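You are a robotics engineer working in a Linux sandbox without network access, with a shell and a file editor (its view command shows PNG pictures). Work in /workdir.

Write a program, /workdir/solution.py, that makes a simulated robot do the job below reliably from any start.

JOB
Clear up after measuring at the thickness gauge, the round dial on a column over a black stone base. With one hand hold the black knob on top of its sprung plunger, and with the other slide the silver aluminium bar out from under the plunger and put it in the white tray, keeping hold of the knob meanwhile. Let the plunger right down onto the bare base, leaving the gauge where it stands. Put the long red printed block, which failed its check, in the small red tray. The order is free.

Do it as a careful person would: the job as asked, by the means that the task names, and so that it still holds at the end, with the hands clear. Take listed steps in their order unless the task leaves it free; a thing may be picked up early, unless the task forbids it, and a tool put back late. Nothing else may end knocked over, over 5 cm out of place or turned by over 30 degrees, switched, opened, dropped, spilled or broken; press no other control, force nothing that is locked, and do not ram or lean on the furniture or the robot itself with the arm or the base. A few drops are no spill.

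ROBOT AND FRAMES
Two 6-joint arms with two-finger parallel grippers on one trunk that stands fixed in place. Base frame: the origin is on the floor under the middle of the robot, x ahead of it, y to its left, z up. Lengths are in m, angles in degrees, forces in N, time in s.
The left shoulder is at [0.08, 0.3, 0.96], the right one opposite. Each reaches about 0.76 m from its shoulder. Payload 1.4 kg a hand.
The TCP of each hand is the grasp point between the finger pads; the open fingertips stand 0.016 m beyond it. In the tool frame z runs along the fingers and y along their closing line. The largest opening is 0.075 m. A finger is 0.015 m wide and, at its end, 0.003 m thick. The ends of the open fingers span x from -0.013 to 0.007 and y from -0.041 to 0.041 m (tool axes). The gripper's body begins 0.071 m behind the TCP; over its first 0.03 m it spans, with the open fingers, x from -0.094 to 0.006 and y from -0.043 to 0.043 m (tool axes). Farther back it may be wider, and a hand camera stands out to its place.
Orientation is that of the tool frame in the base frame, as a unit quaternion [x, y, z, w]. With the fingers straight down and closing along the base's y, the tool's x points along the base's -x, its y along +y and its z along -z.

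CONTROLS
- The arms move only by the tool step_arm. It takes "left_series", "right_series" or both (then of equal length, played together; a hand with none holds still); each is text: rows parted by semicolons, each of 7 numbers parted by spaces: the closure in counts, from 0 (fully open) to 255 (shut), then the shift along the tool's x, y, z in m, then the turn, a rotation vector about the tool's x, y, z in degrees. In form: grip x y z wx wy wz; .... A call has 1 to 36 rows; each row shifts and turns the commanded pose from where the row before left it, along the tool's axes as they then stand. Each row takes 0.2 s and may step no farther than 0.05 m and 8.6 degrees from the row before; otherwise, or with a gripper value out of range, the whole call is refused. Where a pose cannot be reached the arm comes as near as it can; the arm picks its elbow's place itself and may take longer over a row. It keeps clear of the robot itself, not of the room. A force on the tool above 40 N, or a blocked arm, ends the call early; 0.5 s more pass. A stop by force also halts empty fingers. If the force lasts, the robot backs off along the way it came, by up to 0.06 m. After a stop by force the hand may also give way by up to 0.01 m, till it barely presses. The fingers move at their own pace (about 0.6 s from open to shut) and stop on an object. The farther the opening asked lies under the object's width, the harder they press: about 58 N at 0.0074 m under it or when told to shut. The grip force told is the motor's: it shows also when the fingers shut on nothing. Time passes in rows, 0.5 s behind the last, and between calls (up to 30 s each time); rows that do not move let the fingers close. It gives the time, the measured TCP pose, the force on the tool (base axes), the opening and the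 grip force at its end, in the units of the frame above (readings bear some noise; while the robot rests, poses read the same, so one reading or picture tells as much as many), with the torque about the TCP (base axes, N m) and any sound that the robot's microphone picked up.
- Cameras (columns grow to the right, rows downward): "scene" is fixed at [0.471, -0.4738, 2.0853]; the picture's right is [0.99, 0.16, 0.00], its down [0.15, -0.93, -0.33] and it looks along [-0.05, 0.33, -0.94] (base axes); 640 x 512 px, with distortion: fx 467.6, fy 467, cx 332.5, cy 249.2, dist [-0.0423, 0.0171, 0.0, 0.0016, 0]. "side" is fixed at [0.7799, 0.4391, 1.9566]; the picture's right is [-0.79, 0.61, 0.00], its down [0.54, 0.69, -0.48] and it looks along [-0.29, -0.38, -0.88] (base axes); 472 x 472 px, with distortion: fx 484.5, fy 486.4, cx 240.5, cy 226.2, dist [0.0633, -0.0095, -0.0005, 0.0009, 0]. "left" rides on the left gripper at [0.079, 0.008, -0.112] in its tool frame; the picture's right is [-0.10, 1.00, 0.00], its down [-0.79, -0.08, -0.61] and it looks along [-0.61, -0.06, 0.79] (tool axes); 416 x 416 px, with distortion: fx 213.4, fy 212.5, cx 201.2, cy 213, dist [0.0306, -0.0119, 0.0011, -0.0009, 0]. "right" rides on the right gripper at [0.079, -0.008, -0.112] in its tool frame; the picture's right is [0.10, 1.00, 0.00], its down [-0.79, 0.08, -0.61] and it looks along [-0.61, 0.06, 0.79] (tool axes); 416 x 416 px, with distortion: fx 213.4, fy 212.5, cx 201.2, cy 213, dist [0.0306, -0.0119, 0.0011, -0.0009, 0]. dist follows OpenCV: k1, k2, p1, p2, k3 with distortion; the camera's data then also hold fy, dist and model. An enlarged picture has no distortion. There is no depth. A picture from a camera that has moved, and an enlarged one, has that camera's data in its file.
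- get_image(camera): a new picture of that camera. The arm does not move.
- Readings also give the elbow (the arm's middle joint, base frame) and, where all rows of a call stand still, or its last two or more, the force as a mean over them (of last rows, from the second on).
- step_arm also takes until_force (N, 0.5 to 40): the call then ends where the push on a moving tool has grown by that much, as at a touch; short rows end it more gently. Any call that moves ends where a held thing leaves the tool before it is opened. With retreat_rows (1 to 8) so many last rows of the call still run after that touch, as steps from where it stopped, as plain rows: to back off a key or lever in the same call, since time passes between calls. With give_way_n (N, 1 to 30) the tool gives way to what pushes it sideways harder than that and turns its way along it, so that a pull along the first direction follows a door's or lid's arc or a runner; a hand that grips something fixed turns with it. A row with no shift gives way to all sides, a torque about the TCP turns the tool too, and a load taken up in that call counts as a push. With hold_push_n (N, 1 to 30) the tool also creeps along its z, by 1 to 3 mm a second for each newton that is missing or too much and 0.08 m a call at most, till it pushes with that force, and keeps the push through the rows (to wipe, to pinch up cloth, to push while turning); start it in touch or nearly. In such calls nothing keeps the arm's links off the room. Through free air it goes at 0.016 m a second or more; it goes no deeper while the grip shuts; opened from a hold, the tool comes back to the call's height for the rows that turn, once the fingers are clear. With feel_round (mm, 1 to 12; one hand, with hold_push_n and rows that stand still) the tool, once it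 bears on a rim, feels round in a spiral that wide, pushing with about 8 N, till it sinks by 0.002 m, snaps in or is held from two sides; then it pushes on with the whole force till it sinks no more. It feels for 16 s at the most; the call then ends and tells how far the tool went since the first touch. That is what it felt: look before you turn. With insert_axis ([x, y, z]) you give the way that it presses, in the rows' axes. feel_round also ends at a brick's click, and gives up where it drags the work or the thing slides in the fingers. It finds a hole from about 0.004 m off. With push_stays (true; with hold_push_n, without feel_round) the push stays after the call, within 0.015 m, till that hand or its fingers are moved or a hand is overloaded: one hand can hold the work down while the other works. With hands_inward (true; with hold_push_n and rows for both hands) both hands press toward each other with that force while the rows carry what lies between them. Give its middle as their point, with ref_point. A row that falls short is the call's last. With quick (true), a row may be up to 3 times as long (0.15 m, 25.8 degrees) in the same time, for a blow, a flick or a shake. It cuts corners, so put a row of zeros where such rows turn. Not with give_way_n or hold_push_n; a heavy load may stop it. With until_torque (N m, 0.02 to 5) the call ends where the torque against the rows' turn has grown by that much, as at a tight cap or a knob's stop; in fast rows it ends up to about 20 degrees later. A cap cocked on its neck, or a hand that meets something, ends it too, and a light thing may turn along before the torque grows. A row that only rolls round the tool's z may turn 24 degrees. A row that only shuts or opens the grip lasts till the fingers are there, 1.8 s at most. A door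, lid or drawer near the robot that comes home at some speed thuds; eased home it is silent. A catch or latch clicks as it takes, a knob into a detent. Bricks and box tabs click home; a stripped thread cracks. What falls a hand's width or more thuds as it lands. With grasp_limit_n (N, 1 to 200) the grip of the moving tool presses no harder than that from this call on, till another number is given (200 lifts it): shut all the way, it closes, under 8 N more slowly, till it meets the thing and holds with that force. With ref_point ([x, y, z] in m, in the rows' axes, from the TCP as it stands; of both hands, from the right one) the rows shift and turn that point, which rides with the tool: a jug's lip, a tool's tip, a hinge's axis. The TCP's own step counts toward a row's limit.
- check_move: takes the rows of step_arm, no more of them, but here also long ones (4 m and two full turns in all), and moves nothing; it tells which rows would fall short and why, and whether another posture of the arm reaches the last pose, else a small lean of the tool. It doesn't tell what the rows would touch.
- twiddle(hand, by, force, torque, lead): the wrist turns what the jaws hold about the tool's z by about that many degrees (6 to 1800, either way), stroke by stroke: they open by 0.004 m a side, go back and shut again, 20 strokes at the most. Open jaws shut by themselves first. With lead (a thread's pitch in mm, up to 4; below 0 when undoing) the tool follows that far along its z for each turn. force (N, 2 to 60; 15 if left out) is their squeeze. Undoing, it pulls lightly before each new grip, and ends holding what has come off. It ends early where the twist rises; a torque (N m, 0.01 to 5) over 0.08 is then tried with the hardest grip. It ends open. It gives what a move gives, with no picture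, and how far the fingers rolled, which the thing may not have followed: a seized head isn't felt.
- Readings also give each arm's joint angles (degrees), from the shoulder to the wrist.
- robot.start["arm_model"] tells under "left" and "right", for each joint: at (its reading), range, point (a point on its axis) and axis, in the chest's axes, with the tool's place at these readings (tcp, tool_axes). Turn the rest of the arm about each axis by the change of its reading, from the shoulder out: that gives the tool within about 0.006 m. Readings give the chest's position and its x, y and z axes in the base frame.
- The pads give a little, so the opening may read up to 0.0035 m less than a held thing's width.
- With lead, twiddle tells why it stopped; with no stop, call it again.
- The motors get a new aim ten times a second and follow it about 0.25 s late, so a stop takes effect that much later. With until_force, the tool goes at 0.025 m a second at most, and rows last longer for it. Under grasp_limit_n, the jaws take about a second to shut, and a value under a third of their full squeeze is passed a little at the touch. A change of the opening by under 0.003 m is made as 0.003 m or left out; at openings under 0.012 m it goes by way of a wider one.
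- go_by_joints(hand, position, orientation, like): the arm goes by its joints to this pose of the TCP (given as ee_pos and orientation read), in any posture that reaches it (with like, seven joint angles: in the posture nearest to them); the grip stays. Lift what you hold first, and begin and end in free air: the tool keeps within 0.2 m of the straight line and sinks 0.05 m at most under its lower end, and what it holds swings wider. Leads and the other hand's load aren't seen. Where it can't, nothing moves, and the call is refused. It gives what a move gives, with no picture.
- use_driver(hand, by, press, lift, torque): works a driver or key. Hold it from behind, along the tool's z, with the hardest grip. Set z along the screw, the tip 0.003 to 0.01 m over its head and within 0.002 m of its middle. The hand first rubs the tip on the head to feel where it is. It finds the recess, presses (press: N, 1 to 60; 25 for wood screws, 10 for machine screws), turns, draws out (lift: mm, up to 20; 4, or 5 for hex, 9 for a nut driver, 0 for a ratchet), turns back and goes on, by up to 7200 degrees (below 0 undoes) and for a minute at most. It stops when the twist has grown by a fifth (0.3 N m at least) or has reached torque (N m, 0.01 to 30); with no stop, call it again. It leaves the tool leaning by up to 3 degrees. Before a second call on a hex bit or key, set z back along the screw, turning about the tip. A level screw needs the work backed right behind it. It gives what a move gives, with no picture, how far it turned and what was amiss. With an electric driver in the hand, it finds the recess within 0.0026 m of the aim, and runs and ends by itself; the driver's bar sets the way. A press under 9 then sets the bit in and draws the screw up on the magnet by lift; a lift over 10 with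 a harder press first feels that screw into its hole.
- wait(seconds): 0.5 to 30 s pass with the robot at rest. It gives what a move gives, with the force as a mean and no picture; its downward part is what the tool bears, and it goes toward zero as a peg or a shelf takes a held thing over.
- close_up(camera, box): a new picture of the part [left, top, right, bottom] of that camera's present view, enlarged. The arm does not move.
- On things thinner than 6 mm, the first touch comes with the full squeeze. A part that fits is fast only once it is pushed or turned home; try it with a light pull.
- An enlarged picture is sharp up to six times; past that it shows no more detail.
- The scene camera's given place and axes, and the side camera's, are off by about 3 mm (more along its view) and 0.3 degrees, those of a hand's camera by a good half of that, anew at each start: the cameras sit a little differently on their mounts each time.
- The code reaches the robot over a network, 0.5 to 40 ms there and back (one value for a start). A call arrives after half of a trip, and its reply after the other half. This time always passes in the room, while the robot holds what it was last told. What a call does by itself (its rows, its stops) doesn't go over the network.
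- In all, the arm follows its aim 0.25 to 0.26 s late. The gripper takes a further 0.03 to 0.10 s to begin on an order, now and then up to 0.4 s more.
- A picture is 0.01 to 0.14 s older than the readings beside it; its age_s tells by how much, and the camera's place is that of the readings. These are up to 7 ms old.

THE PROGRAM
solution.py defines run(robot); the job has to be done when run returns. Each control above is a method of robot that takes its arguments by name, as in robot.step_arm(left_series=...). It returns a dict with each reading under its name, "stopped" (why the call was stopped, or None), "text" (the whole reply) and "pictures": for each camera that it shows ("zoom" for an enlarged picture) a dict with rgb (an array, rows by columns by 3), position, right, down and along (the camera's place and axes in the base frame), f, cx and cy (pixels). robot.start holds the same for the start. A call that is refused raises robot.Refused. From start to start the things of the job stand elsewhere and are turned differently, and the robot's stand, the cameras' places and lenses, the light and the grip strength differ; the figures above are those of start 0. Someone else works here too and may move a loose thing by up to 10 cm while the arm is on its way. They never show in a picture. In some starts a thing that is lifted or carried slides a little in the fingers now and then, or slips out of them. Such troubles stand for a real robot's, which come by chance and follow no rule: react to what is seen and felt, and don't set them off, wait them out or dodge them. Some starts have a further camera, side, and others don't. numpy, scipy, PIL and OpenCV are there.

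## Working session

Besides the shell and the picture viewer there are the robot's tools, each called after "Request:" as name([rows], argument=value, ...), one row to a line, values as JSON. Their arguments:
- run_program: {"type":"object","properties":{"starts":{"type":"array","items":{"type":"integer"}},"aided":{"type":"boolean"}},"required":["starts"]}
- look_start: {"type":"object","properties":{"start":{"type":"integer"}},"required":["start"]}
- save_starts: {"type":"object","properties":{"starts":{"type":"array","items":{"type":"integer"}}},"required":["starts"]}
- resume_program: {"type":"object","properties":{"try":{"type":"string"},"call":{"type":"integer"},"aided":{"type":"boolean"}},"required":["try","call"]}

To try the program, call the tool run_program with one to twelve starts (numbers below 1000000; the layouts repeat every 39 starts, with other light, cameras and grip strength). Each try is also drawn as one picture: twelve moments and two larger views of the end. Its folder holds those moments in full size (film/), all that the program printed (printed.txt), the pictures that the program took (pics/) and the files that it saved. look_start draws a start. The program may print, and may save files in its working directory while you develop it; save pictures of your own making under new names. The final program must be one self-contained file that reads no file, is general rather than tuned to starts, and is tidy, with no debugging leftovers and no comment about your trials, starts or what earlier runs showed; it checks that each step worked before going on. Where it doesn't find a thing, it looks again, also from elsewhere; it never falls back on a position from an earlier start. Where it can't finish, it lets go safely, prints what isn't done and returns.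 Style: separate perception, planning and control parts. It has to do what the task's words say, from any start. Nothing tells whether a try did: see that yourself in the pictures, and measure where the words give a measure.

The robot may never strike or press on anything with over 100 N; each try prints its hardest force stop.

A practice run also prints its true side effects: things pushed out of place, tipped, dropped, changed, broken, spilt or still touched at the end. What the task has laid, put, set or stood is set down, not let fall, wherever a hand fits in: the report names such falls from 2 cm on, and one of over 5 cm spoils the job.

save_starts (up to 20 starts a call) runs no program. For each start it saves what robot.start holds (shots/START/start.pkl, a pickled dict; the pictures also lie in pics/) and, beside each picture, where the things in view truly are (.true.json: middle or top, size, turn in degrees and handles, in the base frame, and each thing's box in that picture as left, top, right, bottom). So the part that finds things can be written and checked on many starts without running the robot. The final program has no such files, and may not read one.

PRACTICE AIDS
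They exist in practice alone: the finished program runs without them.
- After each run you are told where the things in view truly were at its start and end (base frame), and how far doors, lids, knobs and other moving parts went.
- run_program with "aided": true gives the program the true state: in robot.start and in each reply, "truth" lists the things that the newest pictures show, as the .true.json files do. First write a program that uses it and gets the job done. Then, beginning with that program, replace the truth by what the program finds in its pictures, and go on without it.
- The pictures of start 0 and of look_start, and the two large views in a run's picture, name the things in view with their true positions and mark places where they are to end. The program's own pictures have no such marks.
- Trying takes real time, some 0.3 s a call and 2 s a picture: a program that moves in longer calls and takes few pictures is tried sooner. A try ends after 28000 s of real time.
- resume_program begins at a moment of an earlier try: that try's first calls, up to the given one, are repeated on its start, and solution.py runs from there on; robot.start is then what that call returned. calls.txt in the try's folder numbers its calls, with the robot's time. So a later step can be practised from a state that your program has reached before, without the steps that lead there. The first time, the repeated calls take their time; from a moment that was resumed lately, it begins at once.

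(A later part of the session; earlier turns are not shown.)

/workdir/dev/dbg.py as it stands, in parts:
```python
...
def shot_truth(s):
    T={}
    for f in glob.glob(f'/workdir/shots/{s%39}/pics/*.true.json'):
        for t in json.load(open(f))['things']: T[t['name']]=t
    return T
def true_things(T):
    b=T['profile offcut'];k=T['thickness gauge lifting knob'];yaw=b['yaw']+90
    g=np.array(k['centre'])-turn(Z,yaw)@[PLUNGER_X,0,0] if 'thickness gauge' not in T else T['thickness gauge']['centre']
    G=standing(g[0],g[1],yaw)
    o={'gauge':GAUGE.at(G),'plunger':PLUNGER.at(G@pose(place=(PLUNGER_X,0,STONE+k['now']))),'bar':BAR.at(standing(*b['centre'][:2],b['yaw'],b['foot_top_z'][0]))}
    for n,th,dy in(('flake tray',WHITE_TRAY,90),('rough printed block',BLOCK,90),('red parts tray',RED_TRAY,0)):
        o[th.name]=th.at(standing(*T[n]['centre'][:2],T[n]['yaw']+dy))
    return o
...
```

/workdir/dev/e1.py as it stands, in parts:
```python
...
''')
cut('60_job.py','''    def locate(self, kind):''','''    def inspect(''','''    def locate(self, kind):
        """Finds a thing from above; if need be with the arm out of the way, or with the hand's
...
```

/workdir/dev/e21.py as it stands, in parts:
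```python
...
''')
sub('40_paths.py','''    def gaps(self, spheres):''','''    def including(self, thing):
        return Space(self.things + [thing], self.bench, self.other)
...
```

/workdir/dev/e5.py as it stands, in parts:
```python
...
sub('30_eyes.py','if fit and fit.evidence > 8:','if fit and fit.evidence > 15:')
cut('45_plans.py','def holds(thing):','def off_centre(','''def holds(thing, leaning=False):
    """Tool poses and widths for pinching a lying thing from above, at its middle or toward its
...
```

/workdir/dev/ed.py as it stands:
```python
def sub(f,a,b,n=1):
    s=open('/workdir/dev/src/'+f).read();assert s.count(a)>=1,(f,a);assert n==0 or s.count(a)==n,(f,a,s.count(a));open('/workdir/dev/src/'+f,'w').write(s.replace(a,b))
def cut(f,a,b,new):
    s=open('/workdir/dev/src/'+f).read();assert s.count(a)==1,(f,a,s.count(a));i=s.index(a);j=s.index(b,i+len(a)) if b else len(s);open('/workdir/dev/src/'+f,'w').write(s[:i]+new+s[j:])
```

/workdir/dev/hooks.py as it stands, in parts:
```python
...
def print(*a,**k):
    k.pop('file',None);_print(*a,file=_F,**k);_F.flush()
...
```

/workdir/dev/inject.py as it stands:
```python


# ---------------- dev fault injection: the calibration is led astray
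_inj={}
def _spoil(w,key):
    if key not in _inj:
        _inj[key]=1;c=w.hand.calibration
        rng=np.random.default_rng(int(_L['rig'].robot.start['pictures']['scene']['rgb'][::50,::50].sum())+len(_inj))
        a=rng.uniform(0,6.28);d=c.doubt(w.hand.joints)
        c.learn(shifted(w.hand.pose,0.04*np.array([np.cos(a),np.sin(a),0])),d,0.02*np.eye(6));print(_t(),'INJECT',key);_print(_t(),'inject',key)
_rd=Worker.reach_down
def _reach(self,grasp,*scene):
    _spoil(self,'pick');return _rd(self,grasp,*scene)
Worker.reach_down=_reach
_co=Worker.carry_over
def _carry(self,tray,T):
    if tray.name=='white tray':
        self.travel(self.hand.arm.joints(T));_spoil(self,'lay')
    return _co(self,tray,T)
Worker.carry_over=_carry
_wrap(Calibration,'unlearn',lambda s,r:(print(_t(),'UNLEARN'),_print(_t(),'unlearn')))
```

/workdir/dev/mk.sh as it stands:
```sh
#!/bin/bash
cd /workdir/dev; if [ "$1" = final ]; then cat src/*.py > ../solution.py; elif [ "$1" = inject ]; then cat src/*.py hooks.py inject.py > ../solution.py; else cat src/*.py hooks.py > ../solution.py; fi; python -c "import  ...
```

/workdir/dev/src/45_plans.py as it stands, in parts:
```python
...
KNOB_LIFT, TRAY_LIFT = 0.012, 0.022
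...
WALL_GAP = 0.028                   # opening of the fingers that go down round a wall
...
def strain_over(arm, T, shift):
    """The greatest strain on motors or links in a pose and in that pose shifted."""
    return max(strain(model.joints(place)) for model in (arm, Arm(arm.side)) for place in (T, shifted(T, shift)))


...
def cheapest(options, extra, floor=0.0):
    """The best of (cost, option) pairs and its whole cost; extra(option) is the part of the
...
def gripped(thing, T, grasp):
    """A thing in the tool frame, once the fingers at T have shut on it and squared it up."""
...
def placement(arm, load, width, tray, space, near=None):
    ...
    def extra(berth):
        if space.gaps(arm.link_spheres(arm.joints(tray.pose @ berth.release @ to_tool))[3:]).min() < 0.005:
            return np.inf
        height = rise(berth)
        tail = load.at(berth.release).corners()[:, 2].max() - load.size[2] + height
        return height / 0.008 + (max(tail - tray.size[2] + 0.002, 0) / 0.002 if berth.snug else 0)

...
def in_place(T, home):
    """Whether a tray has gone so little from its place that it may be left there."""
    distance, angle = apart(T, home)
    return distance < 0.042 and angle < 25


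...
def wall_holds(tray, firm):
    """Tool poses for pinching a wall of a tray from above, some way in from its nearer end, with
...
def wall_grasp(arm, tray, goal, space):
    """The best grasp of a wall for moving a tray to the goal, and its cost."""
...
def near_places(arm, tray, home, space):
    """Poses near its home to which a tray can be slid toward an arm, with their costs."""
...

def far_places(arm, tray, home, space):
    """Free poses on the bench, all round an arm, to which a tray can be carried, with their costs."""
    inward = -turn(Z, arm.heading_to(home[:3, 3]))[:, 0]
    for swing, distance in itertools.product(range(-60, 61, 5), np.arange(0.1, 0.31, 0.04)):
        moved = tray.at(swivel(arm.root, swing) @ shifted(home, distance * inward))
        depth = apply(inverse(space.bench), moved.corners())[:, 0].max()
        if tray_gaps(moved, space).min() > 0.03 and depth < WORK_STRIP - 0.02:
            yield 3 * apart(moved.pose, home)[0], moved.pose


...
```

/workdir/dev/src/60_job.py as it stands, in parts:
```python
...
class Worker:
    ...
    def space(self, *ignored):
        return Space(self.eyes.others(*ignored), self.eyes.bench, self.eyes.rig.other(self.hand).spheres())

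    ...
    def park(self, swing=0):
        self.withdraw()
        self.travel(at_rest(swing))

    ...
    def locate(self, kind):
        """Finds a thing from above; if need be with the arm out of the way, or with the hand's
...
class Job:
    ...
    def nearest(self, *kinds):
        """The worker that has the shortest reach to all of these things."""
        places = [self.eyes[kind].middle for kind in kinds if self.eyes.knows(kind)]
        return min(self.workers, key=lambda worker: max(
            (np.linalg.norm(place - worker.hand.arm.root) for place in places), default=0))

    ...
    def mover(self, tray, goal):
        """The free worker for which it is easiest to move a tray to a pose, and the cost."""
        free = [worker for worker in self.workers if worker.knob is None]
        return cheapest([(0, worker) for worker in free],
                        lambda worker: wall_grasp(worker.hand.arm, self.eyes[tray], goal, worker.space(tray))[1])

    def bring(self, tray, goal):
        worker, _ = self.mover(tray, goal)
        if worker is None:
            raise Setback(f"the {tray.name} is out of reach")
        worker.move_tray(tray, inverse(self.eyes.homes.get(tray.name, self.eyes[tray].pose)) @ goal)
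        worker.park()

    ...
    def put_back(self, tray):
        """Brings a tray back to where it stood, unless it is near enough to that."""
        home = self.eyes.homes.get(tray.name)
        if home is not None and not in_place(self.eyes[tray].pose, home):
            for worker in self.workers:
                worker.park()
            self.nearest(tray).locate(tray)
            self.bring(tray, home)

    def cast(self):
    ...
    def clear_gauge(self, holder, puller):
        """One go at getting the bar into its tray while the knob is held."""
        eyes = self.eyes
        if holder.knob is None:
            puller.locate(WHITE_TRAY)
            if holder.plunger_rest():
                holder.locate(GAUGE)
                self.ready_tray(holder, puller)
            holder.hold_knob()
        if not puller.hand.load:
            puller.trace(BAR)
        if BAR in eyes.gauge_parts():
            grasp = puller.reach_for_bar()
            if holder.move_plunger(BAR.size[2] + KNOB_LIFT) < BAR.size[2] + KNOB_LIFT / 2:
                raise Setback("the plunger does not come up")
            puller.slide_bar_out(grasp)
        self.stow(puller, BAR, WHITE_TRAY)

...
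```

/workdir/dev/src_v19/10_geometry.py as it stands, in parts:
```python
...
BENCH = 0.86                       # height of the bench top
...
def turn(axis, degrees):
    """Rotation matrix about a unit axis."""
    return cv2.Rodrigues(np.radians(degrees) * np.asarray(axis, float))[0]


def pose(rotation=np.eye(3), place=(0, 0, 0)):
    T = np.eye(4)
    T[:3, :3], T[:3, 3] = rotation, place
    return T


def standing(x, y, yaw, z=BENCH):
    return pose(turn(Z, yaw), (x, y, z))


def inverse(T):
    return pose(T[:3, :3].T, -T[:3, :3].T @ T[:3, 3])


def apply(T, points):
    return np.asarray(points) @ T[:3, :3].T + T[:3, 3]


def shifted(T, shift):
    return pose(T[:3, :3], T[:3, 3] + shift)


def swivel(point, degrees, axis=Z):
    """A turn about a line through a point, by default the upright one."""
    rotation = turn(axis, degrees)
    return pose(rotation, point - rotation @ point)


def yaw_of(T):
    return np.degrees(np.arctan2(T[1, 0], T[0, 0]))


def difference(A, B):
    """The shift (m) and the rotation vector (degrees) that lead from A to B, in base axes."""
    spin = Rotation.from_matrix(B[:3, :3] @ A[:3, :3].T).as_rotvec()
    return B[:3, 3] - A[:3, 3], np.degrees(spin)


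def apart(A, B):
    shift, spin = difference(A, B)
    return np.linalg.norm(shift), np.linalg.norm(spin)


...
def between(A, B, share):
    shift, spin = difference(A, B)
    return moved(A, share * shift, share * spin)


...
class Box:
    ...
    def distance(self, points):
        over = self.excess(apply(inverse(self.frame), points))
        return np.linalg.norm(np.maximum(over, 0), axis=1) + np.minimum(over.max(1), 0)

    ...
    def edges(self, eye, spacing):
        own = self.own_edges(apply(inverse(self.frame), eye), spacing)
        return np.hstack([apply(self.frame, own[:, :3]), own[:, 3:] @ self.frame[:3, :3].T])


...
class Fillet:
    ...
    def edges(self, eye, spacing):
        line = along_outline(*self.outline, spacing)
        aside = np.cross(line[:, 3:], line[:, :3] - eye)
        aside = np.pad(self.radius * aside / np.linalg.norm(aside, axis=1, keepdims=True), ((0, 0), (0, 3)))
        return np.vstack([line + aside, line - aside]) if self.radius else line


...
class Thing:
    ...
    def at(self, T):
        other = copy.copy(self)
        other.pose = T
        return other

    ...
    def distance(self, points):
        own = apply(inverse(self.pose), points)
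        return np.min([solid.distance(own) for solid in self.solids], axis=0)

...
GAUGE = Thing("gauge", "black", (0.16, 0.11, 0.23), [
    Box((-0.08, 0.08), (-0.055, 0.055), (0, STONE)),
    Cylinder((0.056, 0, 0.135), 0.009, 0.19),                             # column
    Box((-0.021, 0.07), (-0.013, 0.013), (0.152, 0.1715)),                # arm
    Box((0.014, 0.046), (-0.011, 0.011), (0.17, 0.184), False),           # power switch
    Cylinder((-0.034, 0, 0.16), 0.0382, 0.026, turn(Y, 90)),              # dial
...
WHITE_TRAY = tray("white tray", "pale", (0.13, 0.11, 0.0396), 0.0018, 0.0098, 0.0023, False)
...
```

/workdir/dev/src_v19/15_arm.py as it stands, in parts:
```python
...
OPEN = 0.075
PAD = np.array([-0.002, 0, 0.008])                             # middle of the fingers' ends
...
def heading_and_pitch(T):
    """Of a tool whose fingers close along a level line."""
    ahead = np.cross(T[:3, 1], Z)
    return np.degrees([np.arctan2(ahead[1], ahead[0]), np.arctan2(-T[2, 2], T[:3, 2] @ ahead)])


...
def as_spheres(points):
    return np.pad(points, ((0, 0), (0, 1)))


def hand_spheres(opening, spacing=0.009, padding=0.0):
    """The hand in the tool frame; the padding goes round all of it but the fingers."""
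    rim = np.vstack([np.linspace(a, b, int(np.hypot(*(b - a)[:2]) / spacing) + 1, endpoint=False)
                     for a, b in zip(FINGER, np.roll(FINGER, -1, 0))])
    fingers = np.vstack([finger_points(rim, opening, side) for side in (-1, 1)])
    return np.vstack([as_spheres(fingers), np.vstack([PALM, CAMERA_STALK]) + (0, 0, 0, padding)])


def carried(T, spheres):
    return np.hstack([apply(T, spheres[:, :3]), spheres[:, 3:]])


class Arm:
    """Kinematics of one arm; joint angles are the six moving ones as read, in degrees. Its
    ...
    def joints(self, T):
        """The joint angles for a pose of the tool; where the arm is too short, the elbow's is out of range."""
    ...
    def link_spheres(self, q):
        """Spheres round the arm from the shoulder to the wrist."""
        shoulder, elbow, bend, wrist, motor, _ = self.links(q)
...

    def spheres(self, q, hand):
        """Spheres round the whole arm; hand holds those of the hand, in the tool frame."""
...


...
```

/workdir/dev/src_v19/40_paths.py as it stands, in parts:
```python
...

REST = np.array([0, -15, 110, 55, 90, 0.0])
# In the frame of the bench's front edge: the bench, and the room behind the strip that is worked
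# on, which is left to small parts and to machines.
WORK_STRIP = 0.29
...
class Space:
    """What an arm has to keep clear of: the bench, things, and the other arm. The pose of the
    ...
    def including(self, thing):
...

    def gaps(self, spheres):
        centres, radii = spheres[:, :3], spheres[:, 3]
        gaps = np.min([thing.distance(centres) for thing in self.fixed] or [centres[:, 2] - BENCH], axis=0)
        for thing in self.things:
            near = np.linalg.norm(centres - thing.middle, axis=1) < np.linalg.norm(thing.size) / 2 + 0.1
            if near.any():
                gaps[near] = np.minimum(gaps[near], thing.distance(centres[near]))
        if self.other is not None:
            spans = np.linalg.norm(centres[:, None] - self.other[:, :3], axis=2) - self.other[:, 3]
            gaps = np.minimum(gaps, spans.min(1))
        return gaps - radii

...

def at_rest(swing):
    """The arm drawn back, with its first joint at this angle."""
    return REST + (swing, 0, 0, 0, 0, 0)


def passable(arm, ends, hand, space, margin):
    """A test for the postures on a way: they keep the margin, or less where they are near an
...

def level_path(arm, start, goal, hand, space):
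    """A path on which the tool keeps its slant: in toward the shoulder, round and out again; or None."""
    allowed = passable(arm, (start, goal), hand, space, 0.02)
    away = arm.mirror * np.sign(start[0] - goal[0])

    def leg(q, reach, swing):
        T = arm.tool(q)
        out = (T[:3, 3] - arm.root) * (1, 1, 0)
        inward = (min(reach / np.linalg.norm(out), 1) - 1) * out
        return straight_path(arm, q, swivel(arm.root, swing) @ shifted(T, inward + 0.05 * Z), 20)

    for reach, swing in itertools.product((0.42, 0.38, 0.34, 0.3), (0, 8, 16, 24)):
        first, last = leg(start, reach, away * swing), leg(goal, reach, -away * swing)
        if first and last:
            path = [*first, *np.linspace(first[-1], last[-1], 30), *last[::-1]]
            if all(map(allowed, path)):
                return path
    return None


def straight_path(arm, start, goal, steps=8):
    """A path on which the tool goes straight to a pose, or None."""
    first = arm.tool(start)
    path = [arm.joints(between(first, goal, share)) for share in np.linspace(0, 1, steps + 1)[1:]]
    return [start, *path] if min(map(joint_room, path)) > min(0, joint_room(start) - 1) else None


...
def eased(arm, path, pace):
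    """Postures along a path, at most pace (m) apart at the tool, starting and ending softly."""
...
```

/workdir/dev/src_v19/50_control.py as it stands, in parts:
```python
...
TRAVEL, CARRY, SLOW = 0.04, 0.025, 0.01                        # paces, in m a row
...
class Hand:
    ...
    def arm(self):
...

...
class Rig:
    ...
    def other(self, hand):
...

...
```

```bash
cd /workdir/dev; export OMP_NUM_THREADS=1; python - <<'EOF'
from ed import *
cut('40_paths.py','    def gaps(self, spheres):','def at_rest(','''    def gaps(self, spheres, margin=0.0):
        """How far each sphere is from anything; from the things on the bench, less a margin."""
        centres, radii = spheres[:, :3], spheres[:, 3]
        gaps = np.min([thing.distance(centres) for thing in self.fixed] or [centres[:, 2] - BENCH], axis=0)
        for thing in self.things:
            near = np.linalg.norm(centres - thing.middle, axis=1) < np.linalg.norm(thing.size) / 2 + 0.1
            if near.any():
                gaps[near] = np.minimum(gaps[near], thing.distance(centres[near]) - margin)
        if self.other is not None:
            spans = np.linalg.norm(centres[:, None] - self.other[:, :3], axis=2) - self.other[:, 3]
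            gaps = np.minimum(gaps, spans.min(1))
        return gaps - radii

    def link_gap(self, links):
        return self.gaps(links[3:], LINK_MARGIN).min()

    def clearance(self, arm, q, hand):
        """The least distance of the arm from anything, its own upper links included."""
        own, links = np.split(arm.spheres(q, hand), [len(hand)])
        spans = np.linalg.norm(own[:, None, :3] - links[:11, :3], axis=2) - links[:11, 3] - own[:, 3:]
        return min(self.gaps(own).min(), self.link_gap(links), spans.min() + 0.03)


''')
sub('40_paths.py','''REST = np.array([0, -15, 110, 55, 90, 0.0])
''','''REST = np.array([0, -15, 110, 55, 90, 0.0])
LINK_MARGIN = 0.012                # by which the links, which no camera watches, may be nearer to a thing than thought
''')
sub('45_plans.py','''space.gaps(arm.link_spheres(arm.joints(tray.pose @ berth.release @ to_tool))[3:]).min() < 0.005''','''space.link_gap(arm.link_spheres(arm.joints(tray.pose @ berth.release @ to_tool))) < 0.005''')
EOF
cat > /tmp/q7.py <<'EOF'
from dbg import *
L,P=Arm('left'),Arm('right')
o=true_things(shot_truth(10));g=o['gauge'];bench=g.pose@pose(place=-GAUGE.size[0]/2*X);o.pop('block')
sp=lambda *ig,other=None:Space([t for n,t in o.items() if n not in ig],bench,other)
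tray=o['white tray'];S=sp('white tray');hand=hand_spheres(WALL_GAP,0.003,0.003)
goal=shifted(swivel(tray.pose[:3,3],-35)@tray.pose,np.array([0.488,-0.551,BENCH])-tray.pose[:3,3])
for firm in(True,False):
  print('firm',firm)
  for cost,tool in wall_holds(tray,firm):
    if firm==False and cost<1.6: continue
    for skew in(0,-15,15,-30,30):
        f=swivel(apply(tool,PAD),skew)@tool;T=tray.pose@f
        c=strain_over(P,T,0.03*Z)
        if c<np.inf:
            q=P.joints(T);h=S.including(tray).gaps(carried(T,hand)).min();l=S.link_gap(P.link_spheres(q))
            if h>0: print('   hold',heading_and_pitch(T).round(),skew,apply(tool,PAD).round(3),'%.1f'%c,q.round(),'hand %.1f links %.1f'%(1e3*h,1e3*l))
print(wall_grasp(P,tray,goal,S)[1])
EOF
PYTHONPATH=.:$PYTHONPATH python /tmp/q7.py
```

```text
firm True
   hold [-15.  30.] 0 [-0.029 -0.054  0.039] 0.2 [  5.  56.  59.   7. 107.  10.] hand 5.4 links -7.1
   hold [-30.  30.] -15 [-0.029 -0.054  0.039] 0.4 [  8.  62.  46.  18. 122.  21.] hand 5.4 links 14.0
   hold [-15.  33.] 0 [-0.029 -0.054  0.039] 0.2 [  5.  58.  53.  14. 106.  11.] hand 7.5 links -5.2
   hold [-30.  33.] -15 [-0.029 -0.054  0.039] 2.2 [  7.  66.  36.  27. 121.  23.] hand 6.8 links 14.1
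   hold [-0. 30.] 15 [-0.029  0.054  0.039] 3.2 [ 12.  69.  34.  17. 100.   6.] hand 5.4 links 40.4
   hold [15. 30.] 30 [-0.029  0.054  0.039] 1.5 [ 8. 68. 36. 16. 84. -3.] hand 0.7 links 14.1
firm False
   hold [-15.  27.] 0 [-0.041 -0.054  0.043] 0.1 [  5.  51.  70.  -2. 108.  10.] hand 1.9 links -8.9
   hold [-30.  27.] -15 [-0.041 -0.054  0.043] 0.2 [  9.  56.  58.   9. 124.  20.] hand 1.9 links 21.7
   hold [-15.  27.] 0 [-0.037 -0.054  0.043] 0.1 [  5.  52.  68.  -1. 108.  10.] hand 1.9 links -9.8
   hold [-30.  27.] -15 [-0.037 -0.054  0.043] 0.2 [  9.  57.  56.  10. 124.  20.] hand 1.9 links 19.9
   hold [-15.  30.] 0 [-0.029 -0.054  0.039] 0.2 [  5.  56.  59.   7. 107.  10.] hand 5.4 links -7.1
   hold [-30.  30.] -15 [-0.029 -0.054  0.039] 0.4 [  8.  62.  46.  18. 122.  21.] hand 5.4 links 14.0
   hold [-15.  30.] 0 [-0.041 -0.054  0.044] 0.1 [  5.  52.  65.   5. 107.  10.] hand 5.0 links -5.2
   hold [-30.  30.] -15 [-0.041 -0.054  0.044] 0.2 [  8.  58.  53.  16. 123.  22.] hand 6.9 links 20.8
   hold [-15.  30.] 0 [-0.037 -0.054  0.044] 0.1 [  5.  53.  63.   6. 107.  10.] hand 6.7 links -5.3
   hold [-30.  30.] -15 [-0.037 -0.054  0.044] 0.3 [  8.  59.  50.  17. 122.  21.] hand 8.7 links 19.0
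   hold [-15.  33.] 0 [-0.029 -0.054  0.039] 0.2 [  5.  58.  53.  14. 106.  11.] hand 7.5 links -5.2
   hold [-30.  33.] -15 [-0.029 -0.054  0.039] 2.2 [  7.  66.  36.  27. 121.  23.] hand 6.8 links 14.1
   hold [-15.  33.] 0 [-0.041 -0.054  0.044] 0.2 [  5.  54.  59.  12. 107.  11.] hand 6.2 links 1.0
   hold [-30.  33.] -15 [-0.041 -0.054  0.044] 0.4 [  8.  61.  45.  24. 121.  23.] hand 8.1 links 20.5
   hold [-15.  33.] 0 [-0.037 -0.054  0.044] 0.2 [  5.  55.  57.  13. 107.  11.] hand 6.9 links 1.1
   hold [-30.  33.] -15 [-0.037 -0.054  0.044] 0.6 [  8.  62.  42.  25. 121.  23.] hand 9.0 links 19.0
   hold [-15.  39.] 0 [-0.041 -0.054  0.044] 0.6 [  5.  60.  43.  27. 105.  13.] hand 7.0 links 5.5
   hold [-15.  39.] 0 [-0.037 -0.054  0.044] 1.0 [  4.  62.  40.  29. 105.  12.] hand 6.8 links 4.1
   hold [-15.  27.] 0 [-0.041  0.054  0.043] 0.8 [ 16.  66.  39.  15. 117.  15.] hand 3.8 links 71.4
   hold [-0. 27.] 15 [-0.041  0.054  0.043] 0.2 [ 12.  60.  52.   6. 101.   6.] hand 1.9 links 44.5
   hold [15. 27.] 30 [-0.041  0.054  0.043] 0.2 [ 9. 60. 53.  4. 84. -3.] hand 1.9 links 16.9
   hold [-15.  27.] 0 [-0.037  0.054  0.043] 2.0 [ 15.  68.  35.  17. 117.  15.] hand 5.5 links 69.7
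   hold [-0. 27.] 15 [-0.037  0.054  0.043] 0.3 [ 12.  62.  49.   7. 101.   6.] hand 1.9 links 42.9
   hold [15. 27.] 30 [-0.037  0.054  0.043] 0.3 [ 8. 61. 50.  6. 84. -3.] hand 1.9 links 15.2
   hold [-0. 30.] 15 [-0.029  0.054  0.039] 3.2 [ 12.  69.  34.  17. 100.   6.] hand 5.4 links 40.4
   hold [15. 30.] 30 [-0.029  0.054  0.039] 1.5 [ 8. 68. 36. 16. 84. -3.] hand 0.7 links 14.1
   hold [-0. 30.] 15 [-0.041  0.054  0.044] 0.4 [ 12.  63.  44.  13. 100.   6.] hand 6.9 links 45.6
   hold [15. 30.] 30 [-0.041  0.054  0.044] 0.4 [ 9. 62. 46. 12. 85. -3.] hand 5.9 links 19.5
   hold [-0. 30.] 15 [-0.037  0.054  0.044] 0.7 [ 12.  65.  41.  15. 100.   6.] hand 8.7 links 44.2
   hold [15. 30.] 30 [-0.037  0.054  0.044] 0.5 [ 9. 64. 43. 14. 84. -3.] hand 4.5 links 18.1
   hold [15. 33.] 30 [-0.041  0.054  0.044] 3.3 [ 9. 66. 35. 21. 85. -3.] hand 6.1 links 23.0
3.548312591482442
```

```bash
cd /workdir/dev; export OMP_NUM_THREADS=1; cat > /tmp/q8.py <<'EOF'
from dbg import *
L,P=Arm('left'),Arm('right')
for s,gxy,gy in((10,(0.488,-0.551),-50),(30,(0.506,-0.498),-47)):
  o=true_things(shot_truth(s));g=o['gauge'];bench=g.pose@pose(place=-GAUGE.size[0]/2*X);o.pop('block')
  sp=lambda *ig,other=None:Space([t for n,t in o.items() if n not in ig],bench,L.spheres(at_rest(0),hand_spheres(OPEN)))
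  tray=o['white tray'];S=sp('white tray')
  if abs(yaw_of(tray.pose))>90: tray=tray.at(tray.pose@pose(turn(Z,180)))
  goal=standing(*gxy,gy)
  for a,b in((tray,goal),(tray.at(goal),tray.pose)):
    w,cw=wall_grasp(P,a,b,S)
    if w is None: print(s,'no hold');continue
    T=a.pose@w.tool;ld=gripped(a,T,w);T2=b@inverse(ld.pose)
    sh=np.vstack([hand_spheres(0.002),as_spheres(ld.edges(Z,0.008)[0])])
    ends=[P.joints(shifted(t,TRAY_LIFT*Z)) for t in(T,T2)]
    print(s,'wall %.1f'%cw,heading_and_pitch(T).round(),heading_and_pitch(T2).round(),apply(w.tool,PAD),'ends',[round(1e3*S.clearance(P,q,sh),1) for q in ends],[q.round() for q in ends],'link at set-down %.1f'%(1e3*S.link_gap(P.link_spheres(P.joints(T2)))))
    p=level_path(P,*ends,sh,S)
    print('   path',p and np.array([np.r_[P.tool(q)[:3,3],np.degrees(np.arccos(min(1,(P.tool(q)@ld.pose)[2,2]))),q,S.clearance(P,q,sh)] for q in p[::7]]).round(3))
EOF
PYTHONPATH=.:$PYTHONPATH python /tmp/q8.py
```

```text
10 wall 3.5 [-30.  30.] [-50.  30.] [-0.029  -0.0539  0.0385] ends [np.float64(22.3), np.float64(22.3)] [array([  8.,  62.,  41.,  23., 122.,  21.]), array([-30.,   8., 130., -16., 107.,  10.])] link at set-down 121.8
   path None
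10 no hold
30 wall 3.5 [-7. 27.] [-47.  27.] [-0.029  -0.0539  0.0384] ends [np.float64(22.2), np.float64(22.2)] [array([ 18.,  65.,  39.,  15., 112.,  12.]), array([-21.,   6., 134., -21., 113.,  12.])] link at set-down 135.0
   path [[  0.736  -0.142   0.922   0.     17.573  64.601  39.194  15.465 111.748  11.728   0.022]
 [  0.61   -0.154   0.94    0.     20.167  30.186  96.355  -7.32  111.568  11.619   0.033]
 [  0.485  -0.167   0.957   0.     24.719   3.807 127.074 -11.306 113.095  12.549   0.03 ]
 [  0.377  -0.177   0.972   0.     32.543 -21.948 144.196  -1.374 117.783  15.572   0.072]
 [  0.397  -0.257   0.972   0.007  18.4   -22.089 144.32   -1.517 117.243  15.216   0.036]
 [  0.398  -0.34    0.972   0.009   4.256 -22.229 144.444  -1.661 116.704  14.86    0.021]
 [  0.378  -0.42    0.972   0.007  -9.887 -22.37  144.569  -1.805 116.165  14.504   0.072]
 [  0.34   -0.493   0.972   0.001 -24.031 -22.51  144.693  -1.949 115.625  14.147   0.072]
 [  0.36   -0.504   0.96    0.    -24.462 -15.19  143.111  -7.807 115.193  13.868   0.06 ]
 [  0.398  -0.506   0.942   0.    -22.707  -5.067 139.639 -14.698 114.288  13.293   0.042]
 [  0.436  -0.507   0.925   0.    -21.347   4.624 134.845 -19.909 113.037  12.513   0.025]]
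30 wall 3.3 [-62.  27.] [-7. 27.] [-0.029  -0.0539  0.0384] ends [np.float64(22.2), np.float64(22.2)] [array([-16.,  10., 127., -11., 130.,  25.]), array([ 18.,  65.,  39.,  15., 112.,  12.])] link at set-down 36.5
   path [[  0.443  -0.506   0.922   0.    -16.105  10.054 127.234 -11.08  129.777  25.098   0.022]
 [  0.384  -0.508   0.94    0.    -17.919  -1.886 135.004  -4.899 132.793  28.146   0.04 ]
 [  0.325  -0.509   0.957   0.    -20.638 -14.514 140.676   3.806 135.029  30.667   0.033]
 [  0.275  -0.51    0.972   0.    -24.127 -25.666 143.809  12.691 136.028  31.88    0.047]
 [  0.328  -0.434   0.971   0.571  -7.927 -27.454 145.197  10.855 132.128  28.292   0.07 ]
 [  0.356  -0.346   0.971   0.781   8.273 -29.243 146.586   9.019 128.229  24.705   0.056]
 [  0.356  -0.254   0.971   0.626  24.473 -31.031 147.975   7.183 124.329  21.118   0.063]
 [  0.328  -0.166   0.972   0.104  40.673 -32.819 149.363   5.347 120.43   17.53    0.071]
 [  0.425  -0.151   0.96    0.     30.14   -7.894 137.709 -10.443 112.242  12.027   0.072]
 [  0.57   -0.147   0.942   0.     22.042  22.484 107.449 -11.031 110.061  10.723   0.04 ]
 [  0.715  -0.143   0.925   0.     17.991  56.33   54.458   8.398 111.415  11.527   0.025]]
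```

```bash
cd /workdir/dev; export OMP_NUM_THREADS=1; python - <<'EOF'
from ed import *
sub('40_paths.py','itertools.product((0.42, 0.38, 0.34, 0.3), (0, 8, 16, 24))','itertools.product(np.arange(0.42, 0.2, -0.04), range(0, 41, 8))')
EOF
cat >> /tmp/q8.py <<'EOF'
  if s==10:
    home=tray.pose;a=tray.at(goal)
    for c,T in near_places(P,tray,home,S):
        d,an=apart(T,home)
        if d<0.04 and an<25:
            w,cw=wall_grasp(P,a,T,S)
            if w:
                T1=a.pose@w.tool;ld=gripped(a,T1,w);T2=T@inverse(ld.pose)
                sh=np.vstack([hand_spheres(0.002),as_spheres(ld.edges(Z,0.008)[0])])
                p=level_path(P,*[P.joints(shifted(t,TRAY_LIFT*Z)) for t in(T1,T2)],sh,S)
            print('%.3f %.0f'%(d,an),difference(home,T)[0].round(3),difference(home,T)[1].round(0),'%.2f %.1f'%(c,cw), w and (heading_and_pitch(T1).round(),heading_and_pitch(T2).round(),p is not None))
EOF
sed -i 's/for s,gxy,gy in((10,(0.488,-0.551),-50),(30,(0.506,-0.498),-47)):/for s,gxy,gy in((10,(0.488,-0.551),-50),):/' /tmp/q8.py
PYTHONPATH=.:$PYTHONPATH python /tmp/q8.py
```

```text
10 wall 3.5 [-30.  30.] [-50.  30.] [-0.029  -0.0539  0.0385] ends [np.float64(22.3), np.float64(22.3)] [array([  8.,  62.,  41.,  23., 122.,  21.]), array([-30.,   8., 130., -16., 107.,  10.])] link at set-down 121.8
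   path [[  0.725  -0.284   0.923   0.      7.883  61.912  41.068  23.206 122.126  21.256   0.022]
 [  0.561  -0.229   0.94    0.     15.253  19.288 109.376  -4.63  116.7    16.88    0.029]
 [  0.396  -0.175   0.958   0.     31.187 -14.103 139.981  -1.277 118.297  18.109   0.072]
 [  0.255  -0.128   0.973   0.     63.616 -36.058 146.137  24.145 134.203  34.16    0.066]
 [  0.313  -0.241   0.971   0.954  33.041 -38.379 147.492  22.386 129.111  29.357   0.067]
 [  0.311  -0.367   0.971   1.305   2.466 -40.701 148.847  20.626 124.019  24.554   0.029]
 [  0.249  -0.478   0.971   1.045 -28.109 -43.022 150.202  18.867 118.927  19.751   0.068]
 [  0.143  -0.546   0.973   0.174 -58.684 -45.344 151.557  17.107 113.836  14.948   0.065]
 [  0.2    -0.553   0.96    0.    -48.152 -34.402 150.682   7.923 117.192  17.254   0.059]
 [  0.304  -0.555   0.943   0.    -36.424 -14.63  144.362  -6.154 115.306  15.842   0.025]
 [  0.408  -0.557   0.925   0.    -30.509   4.897 131.888 -14.966 108.498  11.137   0.025]]
10 no hold
0.020 22 [-0.02  -0.002  0.   ] [  0.   0. -22.] 0.17 2.4 (array([-50.,  33.]), array([-37.,  33.]), True)
0.020 11 [-0.02  -0.002  0.   ] [  0.   0. -11.] 0.11 2.1 (array([-50.,  39.]), array([-26.,  39.]), False)
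0.020 0 [-0.02  -0.002  0.   ] [0. 0. 0.] 0.06 3.2 (array([-50.,  30.]), array([-15.,  30.]), False)
0.020 11 [-0.02  -0.002  0.   ] [ 0.  0. 11.] 0.11 2.3 (array([-50.,  33.]), array([-4., 33.]), False)
0.020 22 [-0.02  -0.002  0.   ] [ 0.  0. 22.] 0.17 2.2 (array([-50.,  39.]), array([ 7., 39.]), False)
0.020 22 [-0.019  0.007  0.   ] [  0.   0. -22.] 0.17 2.4 (array([-50.,  33.]), array([-37.,  33.]), True)
0.020 11 [-0.019  0.007  0.   ] [  0.   0. -11.] 0.11 2.2 (array([-50.,  39.]), array([-26.,  39.]), True)
0.020 0 [-0.019  0.007  0.   ] [0. 0. 0.] 0.06 2.4 (array([-50.,  39.]), array([-15.,  39.]), False)
0.020 11 [-0.019  0.007  0.   ] [ 0.  0. 11.] 0.11 2.4 (array([-50.,  33.]), array([-4., 33.]), False)
0.020 22 [-0.019  0.007  0.   ] [ 0.  0. 22.] 0.17 2.3 (array([-50.,  33.]), array([ 7., 33.]), False)
0.020 22 [-0.017 -0.01   0.   ] [  0.   0. -22.] 0.17 2.4 (array([-50.,  33.]), array([-37.,  33.]), True)
0.020 11 [-0.017 -0.01   0.   ] [  0.   0. -11.] 0.11 2.2 (array([-50.,  39.]), array([-26.,  39.]), False)
0.020 0 [-0.017 -0.01   0.   ] [0. 0. 0.] 0.06 3.3 (array([-50.,  30.]), array([-15.,  30.]), False)
0.020 11 [-0.017 -0.01   0.   ] [ 0.  0. 11.] 0.11 2.4 (array([-50.,  33.]), array([-4., 33.]), False)
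0.020 22 [-0.017 -0.01   0.   ] [ 0.  0. 22.] 0.17 2.2 (array([-50.,  39.]), array([ 7., 39.]), False)
0.035 22 [-0.035 -0.003  0.   ] [  0.   0. -22.] 0.22 2.2 (array([-50.,  39.]), array([-37.,  39.]), True)
0.035 11 [-0.035 -0.003  0.   ] [  0.   0. -11.] 0.16 1.9 (array([-50.,  39.]), array([-26.,  39.]), False)
0.035 0 [-0.035 -0.003  0.   ] [0. 0. 0.] 0.11 2.5 (array([-50.,  33.]), array([-15.,  33.]), False)
0.035 11 [-0.035 -0.003  0.   ] [ 0.  0. 11.] 0.16 2.2 (array([-50.,  33.]), array([-4., 33.]), False)
0.035 22 [-0.035 -0.003  0.   ] [ 0.  0. 22.] 0.22 1.9 (array([-50.,  39.]), array([ 7., 39.]), False)
0.035 22 [-0.033  0.012  0.   ] [  0.   0. -22.] 0.22 2.3 (array([-50.,  33.]), array([-37.,  33.]), True)
0.035 11 [-0.033  0.012  0.   ] [  0.   0. -11.] 0.16 2.0 (array([-50.,  39.]), array([-26.,  39.]), True)
0.035 0 [-0.033  0.012  0.   ] [0. 0. 0.] 0.11 2.0 (array([-50.,  39.]), array([-15.,  39.]), False)
0.035 11 [-0.033  0.012  0.   ] [ 0.  0. 11.] 0.16 2.2 (array([-50.,  33.]), array([-4., 33.]), False)
0.035 22 [-0.033  0.012  0.   ] [ 0.  0. 22.] 0.22 2.0 (array([-50.,  39.]), array([ 7., 39.]), False)
0.035 22 [-0.03  -0.017  0.   ] [  0.   0. -22.] 0.22 2.2 (array([-50.,  39.]), array([-37.,  39.]), False)
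0.035 11 [-0.03  -0.017  0.   ] [  0.   0. -11.] 0.16 2.0 (array([-50.,  39.]), array([-26.,  39.]), False)
0.035 0 [-0.03  -0.017  0.   ] [0. 0. 0.] 0.11 2.6 (array([-50.,  33.]), array([-15.,  33.]), False)
0.035 11 [-0.03  -0.017  0.   ] [ 0.  0. 11.] 0.16 2.3 (array([-50.,  33.]), array([-4., 33.]), False)
0.035 22 [-0.03  -0.017  0.   ] [ 0.  0. 22.] 0.22 2.0 (array([-50.,  39.]), array([ 7., 39.]), False)
```

```bash
cd /workdir/dev; export OMP_NUM_THREADS=1; python - <<'EOF'
from ed import *
cut('40_paths.py','def level_path(','def straight_path(','''def level_path(arm, start, goal, hand, space):
    """A path on which the tool keeps its slant: aside, in toward the shoulder, round, and likewise
    out again; or None."""
    allowed = passable(arm, (start, goal), hand, space, 0.025)

    def leg(q, other, reach):
        for swing in np.sign(q[0] - other[0]) * np.arange(0, 21, 4):
            aside = q + (swing, 0, 0, 0, 0, 0)
            T = arm.tool(aside)
            out = (T[:3, 3] - arm.root) * (1, 1, 0)
            inward = straight_path(arm, aside, shifted(T, min(reach / np.linalg.norm(out) - 1, 0) * out + 0.05 * Z), 24)
            path = inward and [*np.linspace(q, aside, int(abs(swing)), endpoint=False), *inward]
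            if path and all(map(allowed, path)):
                return path
        return None

    for reach in np.arange(0.42, 0.2, -0.02):
        first, last = leg(start, goal, reach), leg(goal, start, reach)
        if first and last and all(map(allowed, np.linspace(first[-1], last[-1], 40))):
            return first + last[::-1]
    return None


''')
sub('45_plans.py','''def far_places(''','''def home_places(arm, tray, home, space):
    """The home of a tray and poses that are well within its place, with their costs."""
    yield 0, home
    for cost, T in near_places(arm, tray.at(home), home, space):
        if in_place(between(home, T, 2), home):
            yield 2 + cost, T


def far_places(''')
sub('60_job.py','''            self.nearest(tray).locate(tray)
            self.bring(tray, home)
''','''            worker = self.nearest(tray)
            worker.locate(tray)
            options = home_places(worker.hand.arm, self.eyes[tray], home, worker.space(tray))
            goal, _ = cheapest(options, lambda T: self.mover(tray, T)[1], 1.5)
            self.bring(tray, home if goal is None else goal)
''')
sub('60_job.py','''        if holder.knob is None:
            puller.locate(WHITE_TRAY)
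''','''        if holder.knob is None:
            if not puller.hand.load:
                puller.park()
            puller.locate(WHITE_TRAY)
''')
EOF
cat > /tmp/q9.py <<'EOF'
from dbg import *
L,P=Arm('left'),Arm('right')
rng=np.random.default_rng(0)
for s,gxy,gy in((10,(0.488,-0.551),-50),(30,(0.506,-0.498),-47)):
 for k in range(4):
  o=true_things(shot_truth(s));o.pop('block');err=rng.normal(0,0.004,3)*(1,1,0)*(k>0);o={n:t.at(shifted(t.pose,err)) for n,t in o.items()}
  g=o['gauge'];bench=g.pose@pose(place=-GAUGE.size[0]/2*X)
  S=Space([t for n,t in o.items() if n!='white tray'],bench,L.spheres(at_rest(0),hand_spheres(OPEN)))
  tray=o['white tray']
  if abs(yaw_of(tray.pose))>90: tray=tray.at(tray.pose@pose(turn(Z,180)))
  goal=standing(*gxy,gy);t0=time.time()
  back,cb=cheapest(home_places(P,tray.at(goal),tray.pose,S),lambda T:wall_grasp(P,tray.at(goal),T,S)[1],1.5)
  print(s,err.round(3),'back',back is not None and (difference(tray.pose,back)[0].round(3),difference(tray.pose,back)[1].round()),'%.1f %.0fs'%(cb,time.time()-t0))
  for a,b in((tray,goal),(tray.at(goal),back)):
    w,cw=wall_grasp(P,a,b,S)
    if w is None: print(s,'no hold');continue
    T=a.pose@w.tool;ld=gripped(a,T,w);T2=b@inverse(ld.pose)
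    sh=np.vstack([hand_spheres(0.002),as_spheres(ld.edges(Z,0.008)[0])])
    ends=[P.joints(shifted(t,TRAY_LIFT*Z)) for t in(T,T2)];t0=time.time()
    p=level_path(P,*ends,sh,S)
    print('    wall %.1f'%cw,heading_and_pitch(T).round(),heading_and_pitch(T2).round(),'links',[round(1e3*S.link_gap(P.link_spheres(P.joints(t)))) for t in(T,T2)],'path',p and ('q0 %.0f..%.0f'%(min(q[0] for q in p),max(q[0] for q in p)),'reach %.2f'%min(np.linalg.norm((P.tool(q)[:3,3]-P.root)[:2]) for q in p),len(eased(P,p,CARRY))),'%.0fs'%(time.time()-t0))
EOF
PYTHONPATH=.:$PYTHONPATH python /tmp/q9.py
```

```text
10 [ 0. -0.  0.] back (array([-0.02 , -0.002,  0.   ]), array([  0.,   0., -11.])) 4.3 2s
    wall 3.5 [-30.  30.] [-50.  30.] links [14, 122] path None 2s
    wall 2.1 [-50.  39.] [-26.  39.] links [127, 20] path None 2s
10 [ 0.    -0.002  0.   ] back (array([-0.02 , -0.002,  0.   ]), array([  0.,   0., -11.])) 4.3 2s
    wall 3.5 [-30.  30.] [-50.  30.] links [14, 121] path None 2s
    wall 2.2 [-50.  39.] [-26.  39.] links [126, 21] path None 2s
10 [ 0.005  0.004 -0.   ] back (array([-0.02 , -0.002,  0.   ]), array([  0.,   0., -11.])) 4.4 2s
    wall 3.8 [-30.  30.] [-50.  30.] links [13, 128] path None 2s
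    wall 2.3 [-50.  33.] [-26.  33.] links [129, 19] path None 2s
10 [-0.005 -0.002  0.   ] back (array([-0.02 , -0.002,  0.   ]), array([  0.,   0., -11.])) 4.1 2s
    wall 3.2 [-30.  33.] [-50.  33.] links [15, 118] path None 2s
    wall 2.0 [-50.  39.] [-26.  39.] links [122, 22] path None 2s
30 [-0. -0. -0.] back (array([0., 0., 0.]), array([0., 0., 0.])) 3.3 0s
    wall 3.5 [-7. 27.] [-47.  27.] links [36, 135] path None 2s
    wall 3.3 [-62.  27.] [-7. 27.] links [135, 36] path None 2s
30 [-0.003 -0.002 -0.   ] back (array([0., 0., 0.]), array([0., 0., 0.])) 3.2 0s
    wall 3.4 [-7. 27.] [-47.  27.] links [37, 135] path None 2s
    wall 3.2 [-62.  27.] [-7. 27.] links [131, 37] path None 2s
30 [ 0.002  0.004 -0.   ] back (array([0., 0., 0.]), array([0., 0., 0.])) 3.6 1s
    wall 3.6 [-7. 27.] [-47.  27.] links [36, 135] path None 2s
    wall 3.6 [-62.  27.] [-7. 27.] links [137, 36] path None 2s
30 [ 0.005 -0.003  0.   ] back (array([0., 0., 0.]), array([0., 0., 0.])) 3.6 0s
    wall 3.7 [-7. 27.] [-47.  27.] links [37, 136] path ('q0 -21..28', 'reach 0.34', 39) 1s
    wall 3.6 [-62.  27.] [-7. 27.] links [137, 37] path None 2s
```

```bash
cd /workdir/dev; export OMP_NUM_THREADS=1; cat > /tmp/q10.py <<'EOF'
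from dbg import *
L,P=Arm('left'),Arm('right')
for s,gxy,gy in((10,(0.488,-0.551),-50),(30,(0.506,-0.498),-47)):
  o=true_things(shot_truth(s));o.pop('block')
  g=o['gauge'];bench=g.pose@pose(place=-GAUGE.size[0]/2*X)
  S=Space([t for n,t in o.items() if n!='white tray'],bench,L.spheres(at_rest(0),hand_spheres(OPEN)))
  a=o['white tray']
  if abs(yaw_of(a.pose))>90: a=a.at(a.pose@pose(turn(Z,180)))
  b=standing(*gxy,gy);w,cw=wall_grasp(P,a,b,S);T=a.pose@w.tool;ld=gripped(a,T,w);T2=b@inverse(ld.pose)
  sh=np.vstack([hand_spheres(0.002),as_spheres(ld.edges(Z,0.008)[0])])
  ends=[P.joints(shifted(t,TRAY_LIFT*Z)) for t in(T,T2)]
  def who(q):
    sp=P.spheres(q,sh);G={t.name:(t.distance(sp[:,:3])-sp[:,3])[np.r_[0:len(sh),len(sh)+3:len(sp)]].min() for t in S.things+S.fixed};k=min(G,key=G.get);return '%s %.0f'%(k[:5],1e3*S.clearance(P,q,sh))
  for q,other in(ends,ends[::-1]):
   for reach in(0.34,0.26):
    row=[]
    for swing in np.sign(q[0]-other[0])*np.arange(0,21,4):
        aside=q+(swing,0,0,0,0,0);T=P.tool(aside);out=(T[:3,3]-P.root)*(1,1,0)
        p=straight_path(P,aside,shifted(T,min(reach/np.linalg.norm(out)-1,0)*out+0.05*Z),24)
        if p is None: row.append('none');continue
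        c=[S.clearance(P,x,sh) for x in p];k=int(np.argmin(c[3:]))+3;row.append(f'{swing:.0f}: {who(p[0])} / {k} {who(p[k])}')
    print(s,'q0 %.0f'%q[0],reach,' | '.join(row))
EOF
PYTHONPATH=.:$PYTHONPATH python /tmp/q10.py
```

```text
10 q0 8 0.34 0: furni 22 / 10 gauge -15 | 4: furni 22 / 16 bar -2 | 8: furni 22 / 19 bar 12 | 12: furni 22 / 3 furni 29 | 16: furni 22 / 3 furni 29 | 20: furni 22 / 3 furni 29
10 q0 8 0.26 0: furni 22 / 8 gauge -15 | 4: furni 22 / 14 bar -7 | 8: furni 22 / 15 bar 10 | 12: furni 22 / 17 gauge 27 | 16: furni 22 / 3 furni 29 | 20: furni 22 / 3 furni 29
10 q0 -30 0.34 -0: furni 22 / 3 furni 29 | -4: furni 22 / 3 furni 29 | -8: red t -1 / 3 red t 4 | -12: red t -1 / 3 red t 3 | -16: red t -1 / 3 red t 3 | -20: red t -0 / 3 red t 3
10 q0 -30 0.26 -0: furni 22 / 3 furni 29 | -4: furni 22 / 3 furni 29 | -8: red t -1 / 3 red t 7 | -12: red t -1 / 3 red t 3 | -16: red t -1 / 3 red t 3 | -20: red t -0 / 3 red t 3
30 q0 18 0.34 0: furni 22 / 14 bar 8 | 4: furni 22 / 16 gauge 25 | 8: furni 22 / 3 furni 29 | 12: furni 22 / 3 furni 33 | 16: furni 57 / 3 furni 70 | 20: furni 69 / 3 furni 71
30 q0 18 0.26 0: furni 22 / 10 gauge 5 | 4: furni 22 / 13 gauge 21 | 8: furni 22 / 3 furni 29 | 12: furni 22 / 3 furni 35 | 16: furni 57 / 24 gauge 69 | 20: furni 69 / 24 gauge 69
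30 q0 -21 0.34 -0: furni 22 / 3 furni 28 | -4: furni 22 / 3 furni 28 | -8: furni 22 / 3 furni 28 | -12: furni 22 / 3 furni 28 | -16: red t 16 / 4 red t 13 | -20: red t -1 / 3 red t 5
30 q0 -21 0.26 -0: furni 22 / 3 furni 28 | -4: furni 22 / 3 furni 28 | -8: furni 22 / 3 furni 28 | -12: furni 22 / 3 furni 28 | -16: red t 16 / 4 red t 10 | -20: red t -1 / 3 red t 5
```

```bash
cd /workdir/dev; export OMP_NUM_THREADS=1; python - <<'EOF'
from ed import *
sub('40_paths.py','aside = q + (swing, 0, 0, 0, 0, 0)','aside = q + (swing, -2, 0, 2, 0, 0)')
sub('40_paths.py','''0) * out + 0.05 * Z), 24)
            path = inward and [*np.linspace(q, aside, int(abs(swing)), endpoint=False), *inward]''','''0) * out + 0.03 * Z), 24)
            path = inward and [*np.linspace(q, aside, 12, endpoint=False), *inward]''')
EOF
PYTHONPATH=.:$PYTHONPATH python /tmp/q9.py
```

```text
10 [ 0. -0.  0.] back (array([-0.02 , -0.002,  0.   ]), array([  0.,   0., -11.])) 4.3 2s
    wall 3.5 [-30.  30.] [-50.  30.] links [14, 122] path ('q0 -30..42', 'reach 0.22', 51) 3s
    wall 2.1 [-50.  39.] [-26.  39.] links [127, 20] path ('q0 -31..32', 'reach 0.24', 45) 3s
10 [ 0.    -0.002  0.   ] back (array([-0.02 , -0.002,  0.   ]), array([  0.,   0., -11.])) 4.3 2s
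    wall 3.5 [-30.  30.] [-50.  30.] links [14, 121] path ('q0 -30..42', 'reach 0.22', 51) 3s
    wall 2.2 [-50.  39.] [-26.  39.] links [126, 21] path ('q0 -31..31', 'reach 0.24', 45) 3s
10 [ 0.005  0.004 -0.   ] back (array([-0.02 , -0.002,  0.   ]), array([  0.,   0., -11.])) 4.4 2s
    wall 3.8 [-30.  30.] [-50.  30.] links [13, 128] path ('q0 -30..39', 'reach 0.24', 49) 3s
    wall 2.3 [-50.  33.] [-26.  33.] links [129, 19] path ('q0 -30..36', 'reach 0.24', 45) 3s
10 [-0.005 -0.002  0.   ] back (array([-0.02 , -0.002,  0.   ]), array([  0.,   0., -11.])) 4.1 2s
    wall 3.2 [-30.  33.] [-50.  33.] links [15, 118] path ('q0 -30..39', 'reach 0.22', 50) 3s
    wall 2.0 [-50.  39.] [-26.  39.] links [122, 22] path ('q0 -31..31', 'reach 0.24', 45) 3s
30 [-0. -0. -0.] back (array([0., 0., 0.]), array([0., 0., 0.])) 3.3 0s
    wall 3.5 [-7. 27.] [-47.  27.] links [36, 135] path ('q0 -21..30', 'reach 0.32', 40) 1s
    wall 3.3 [-62.  27.] [-7. 27.] links [135, 36] path ('q0 -16..31', 'reach 0.30', 45) 1s
30 [-0.003 -0.002 -0.   ] back (array([0., 0., 0.]), array([0., 0., 0.])) 3.2 0s
    wall 3.4 [-7. 27.] [-47.  27.] links [37, 135] path ('q0 -21..29', 'reach 0.32', 39) 1s
    wall 3.2 [-62.  27.] [-7. 27.] links [131, 37] path ('q0 -16..31', 'reach 0.30', 44) 1s
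30 [ 0.002  0.004 -0.   ] back (array([0., 0., 0.]), array([0., 0., 0.])) 3.6 0s
    wall 3.6 [-7. 27.] [-47.  27.] links [36, 135] path ('q0 -21..30', 'reach 0.32', 40) 1s
    wall 3.6 [-62.  27.] [-7. 27.] links [137, 36] path ('q0 -16..31', 'reach 0.30', 45) 1s
30 [ 0.005 -0.003  0.   ] back (array([0., 0., 0.]), array([0., 0., 0.])) 3.6 0s
    wall 3.7 [-7. 27.] [-47.  27.] links [37, 136] path ('q0 -21..29', 'reach 0.32', 40) 1s
    wall 3.6 [-62.  27.] [-7. 27.] links [137, 37] path ('q0 -16..30', 'reach 0.30', 45) 1s
```

```bash
cd /workdir/dev; ./mk.sh
```

```text
2753 ../solution.py
```

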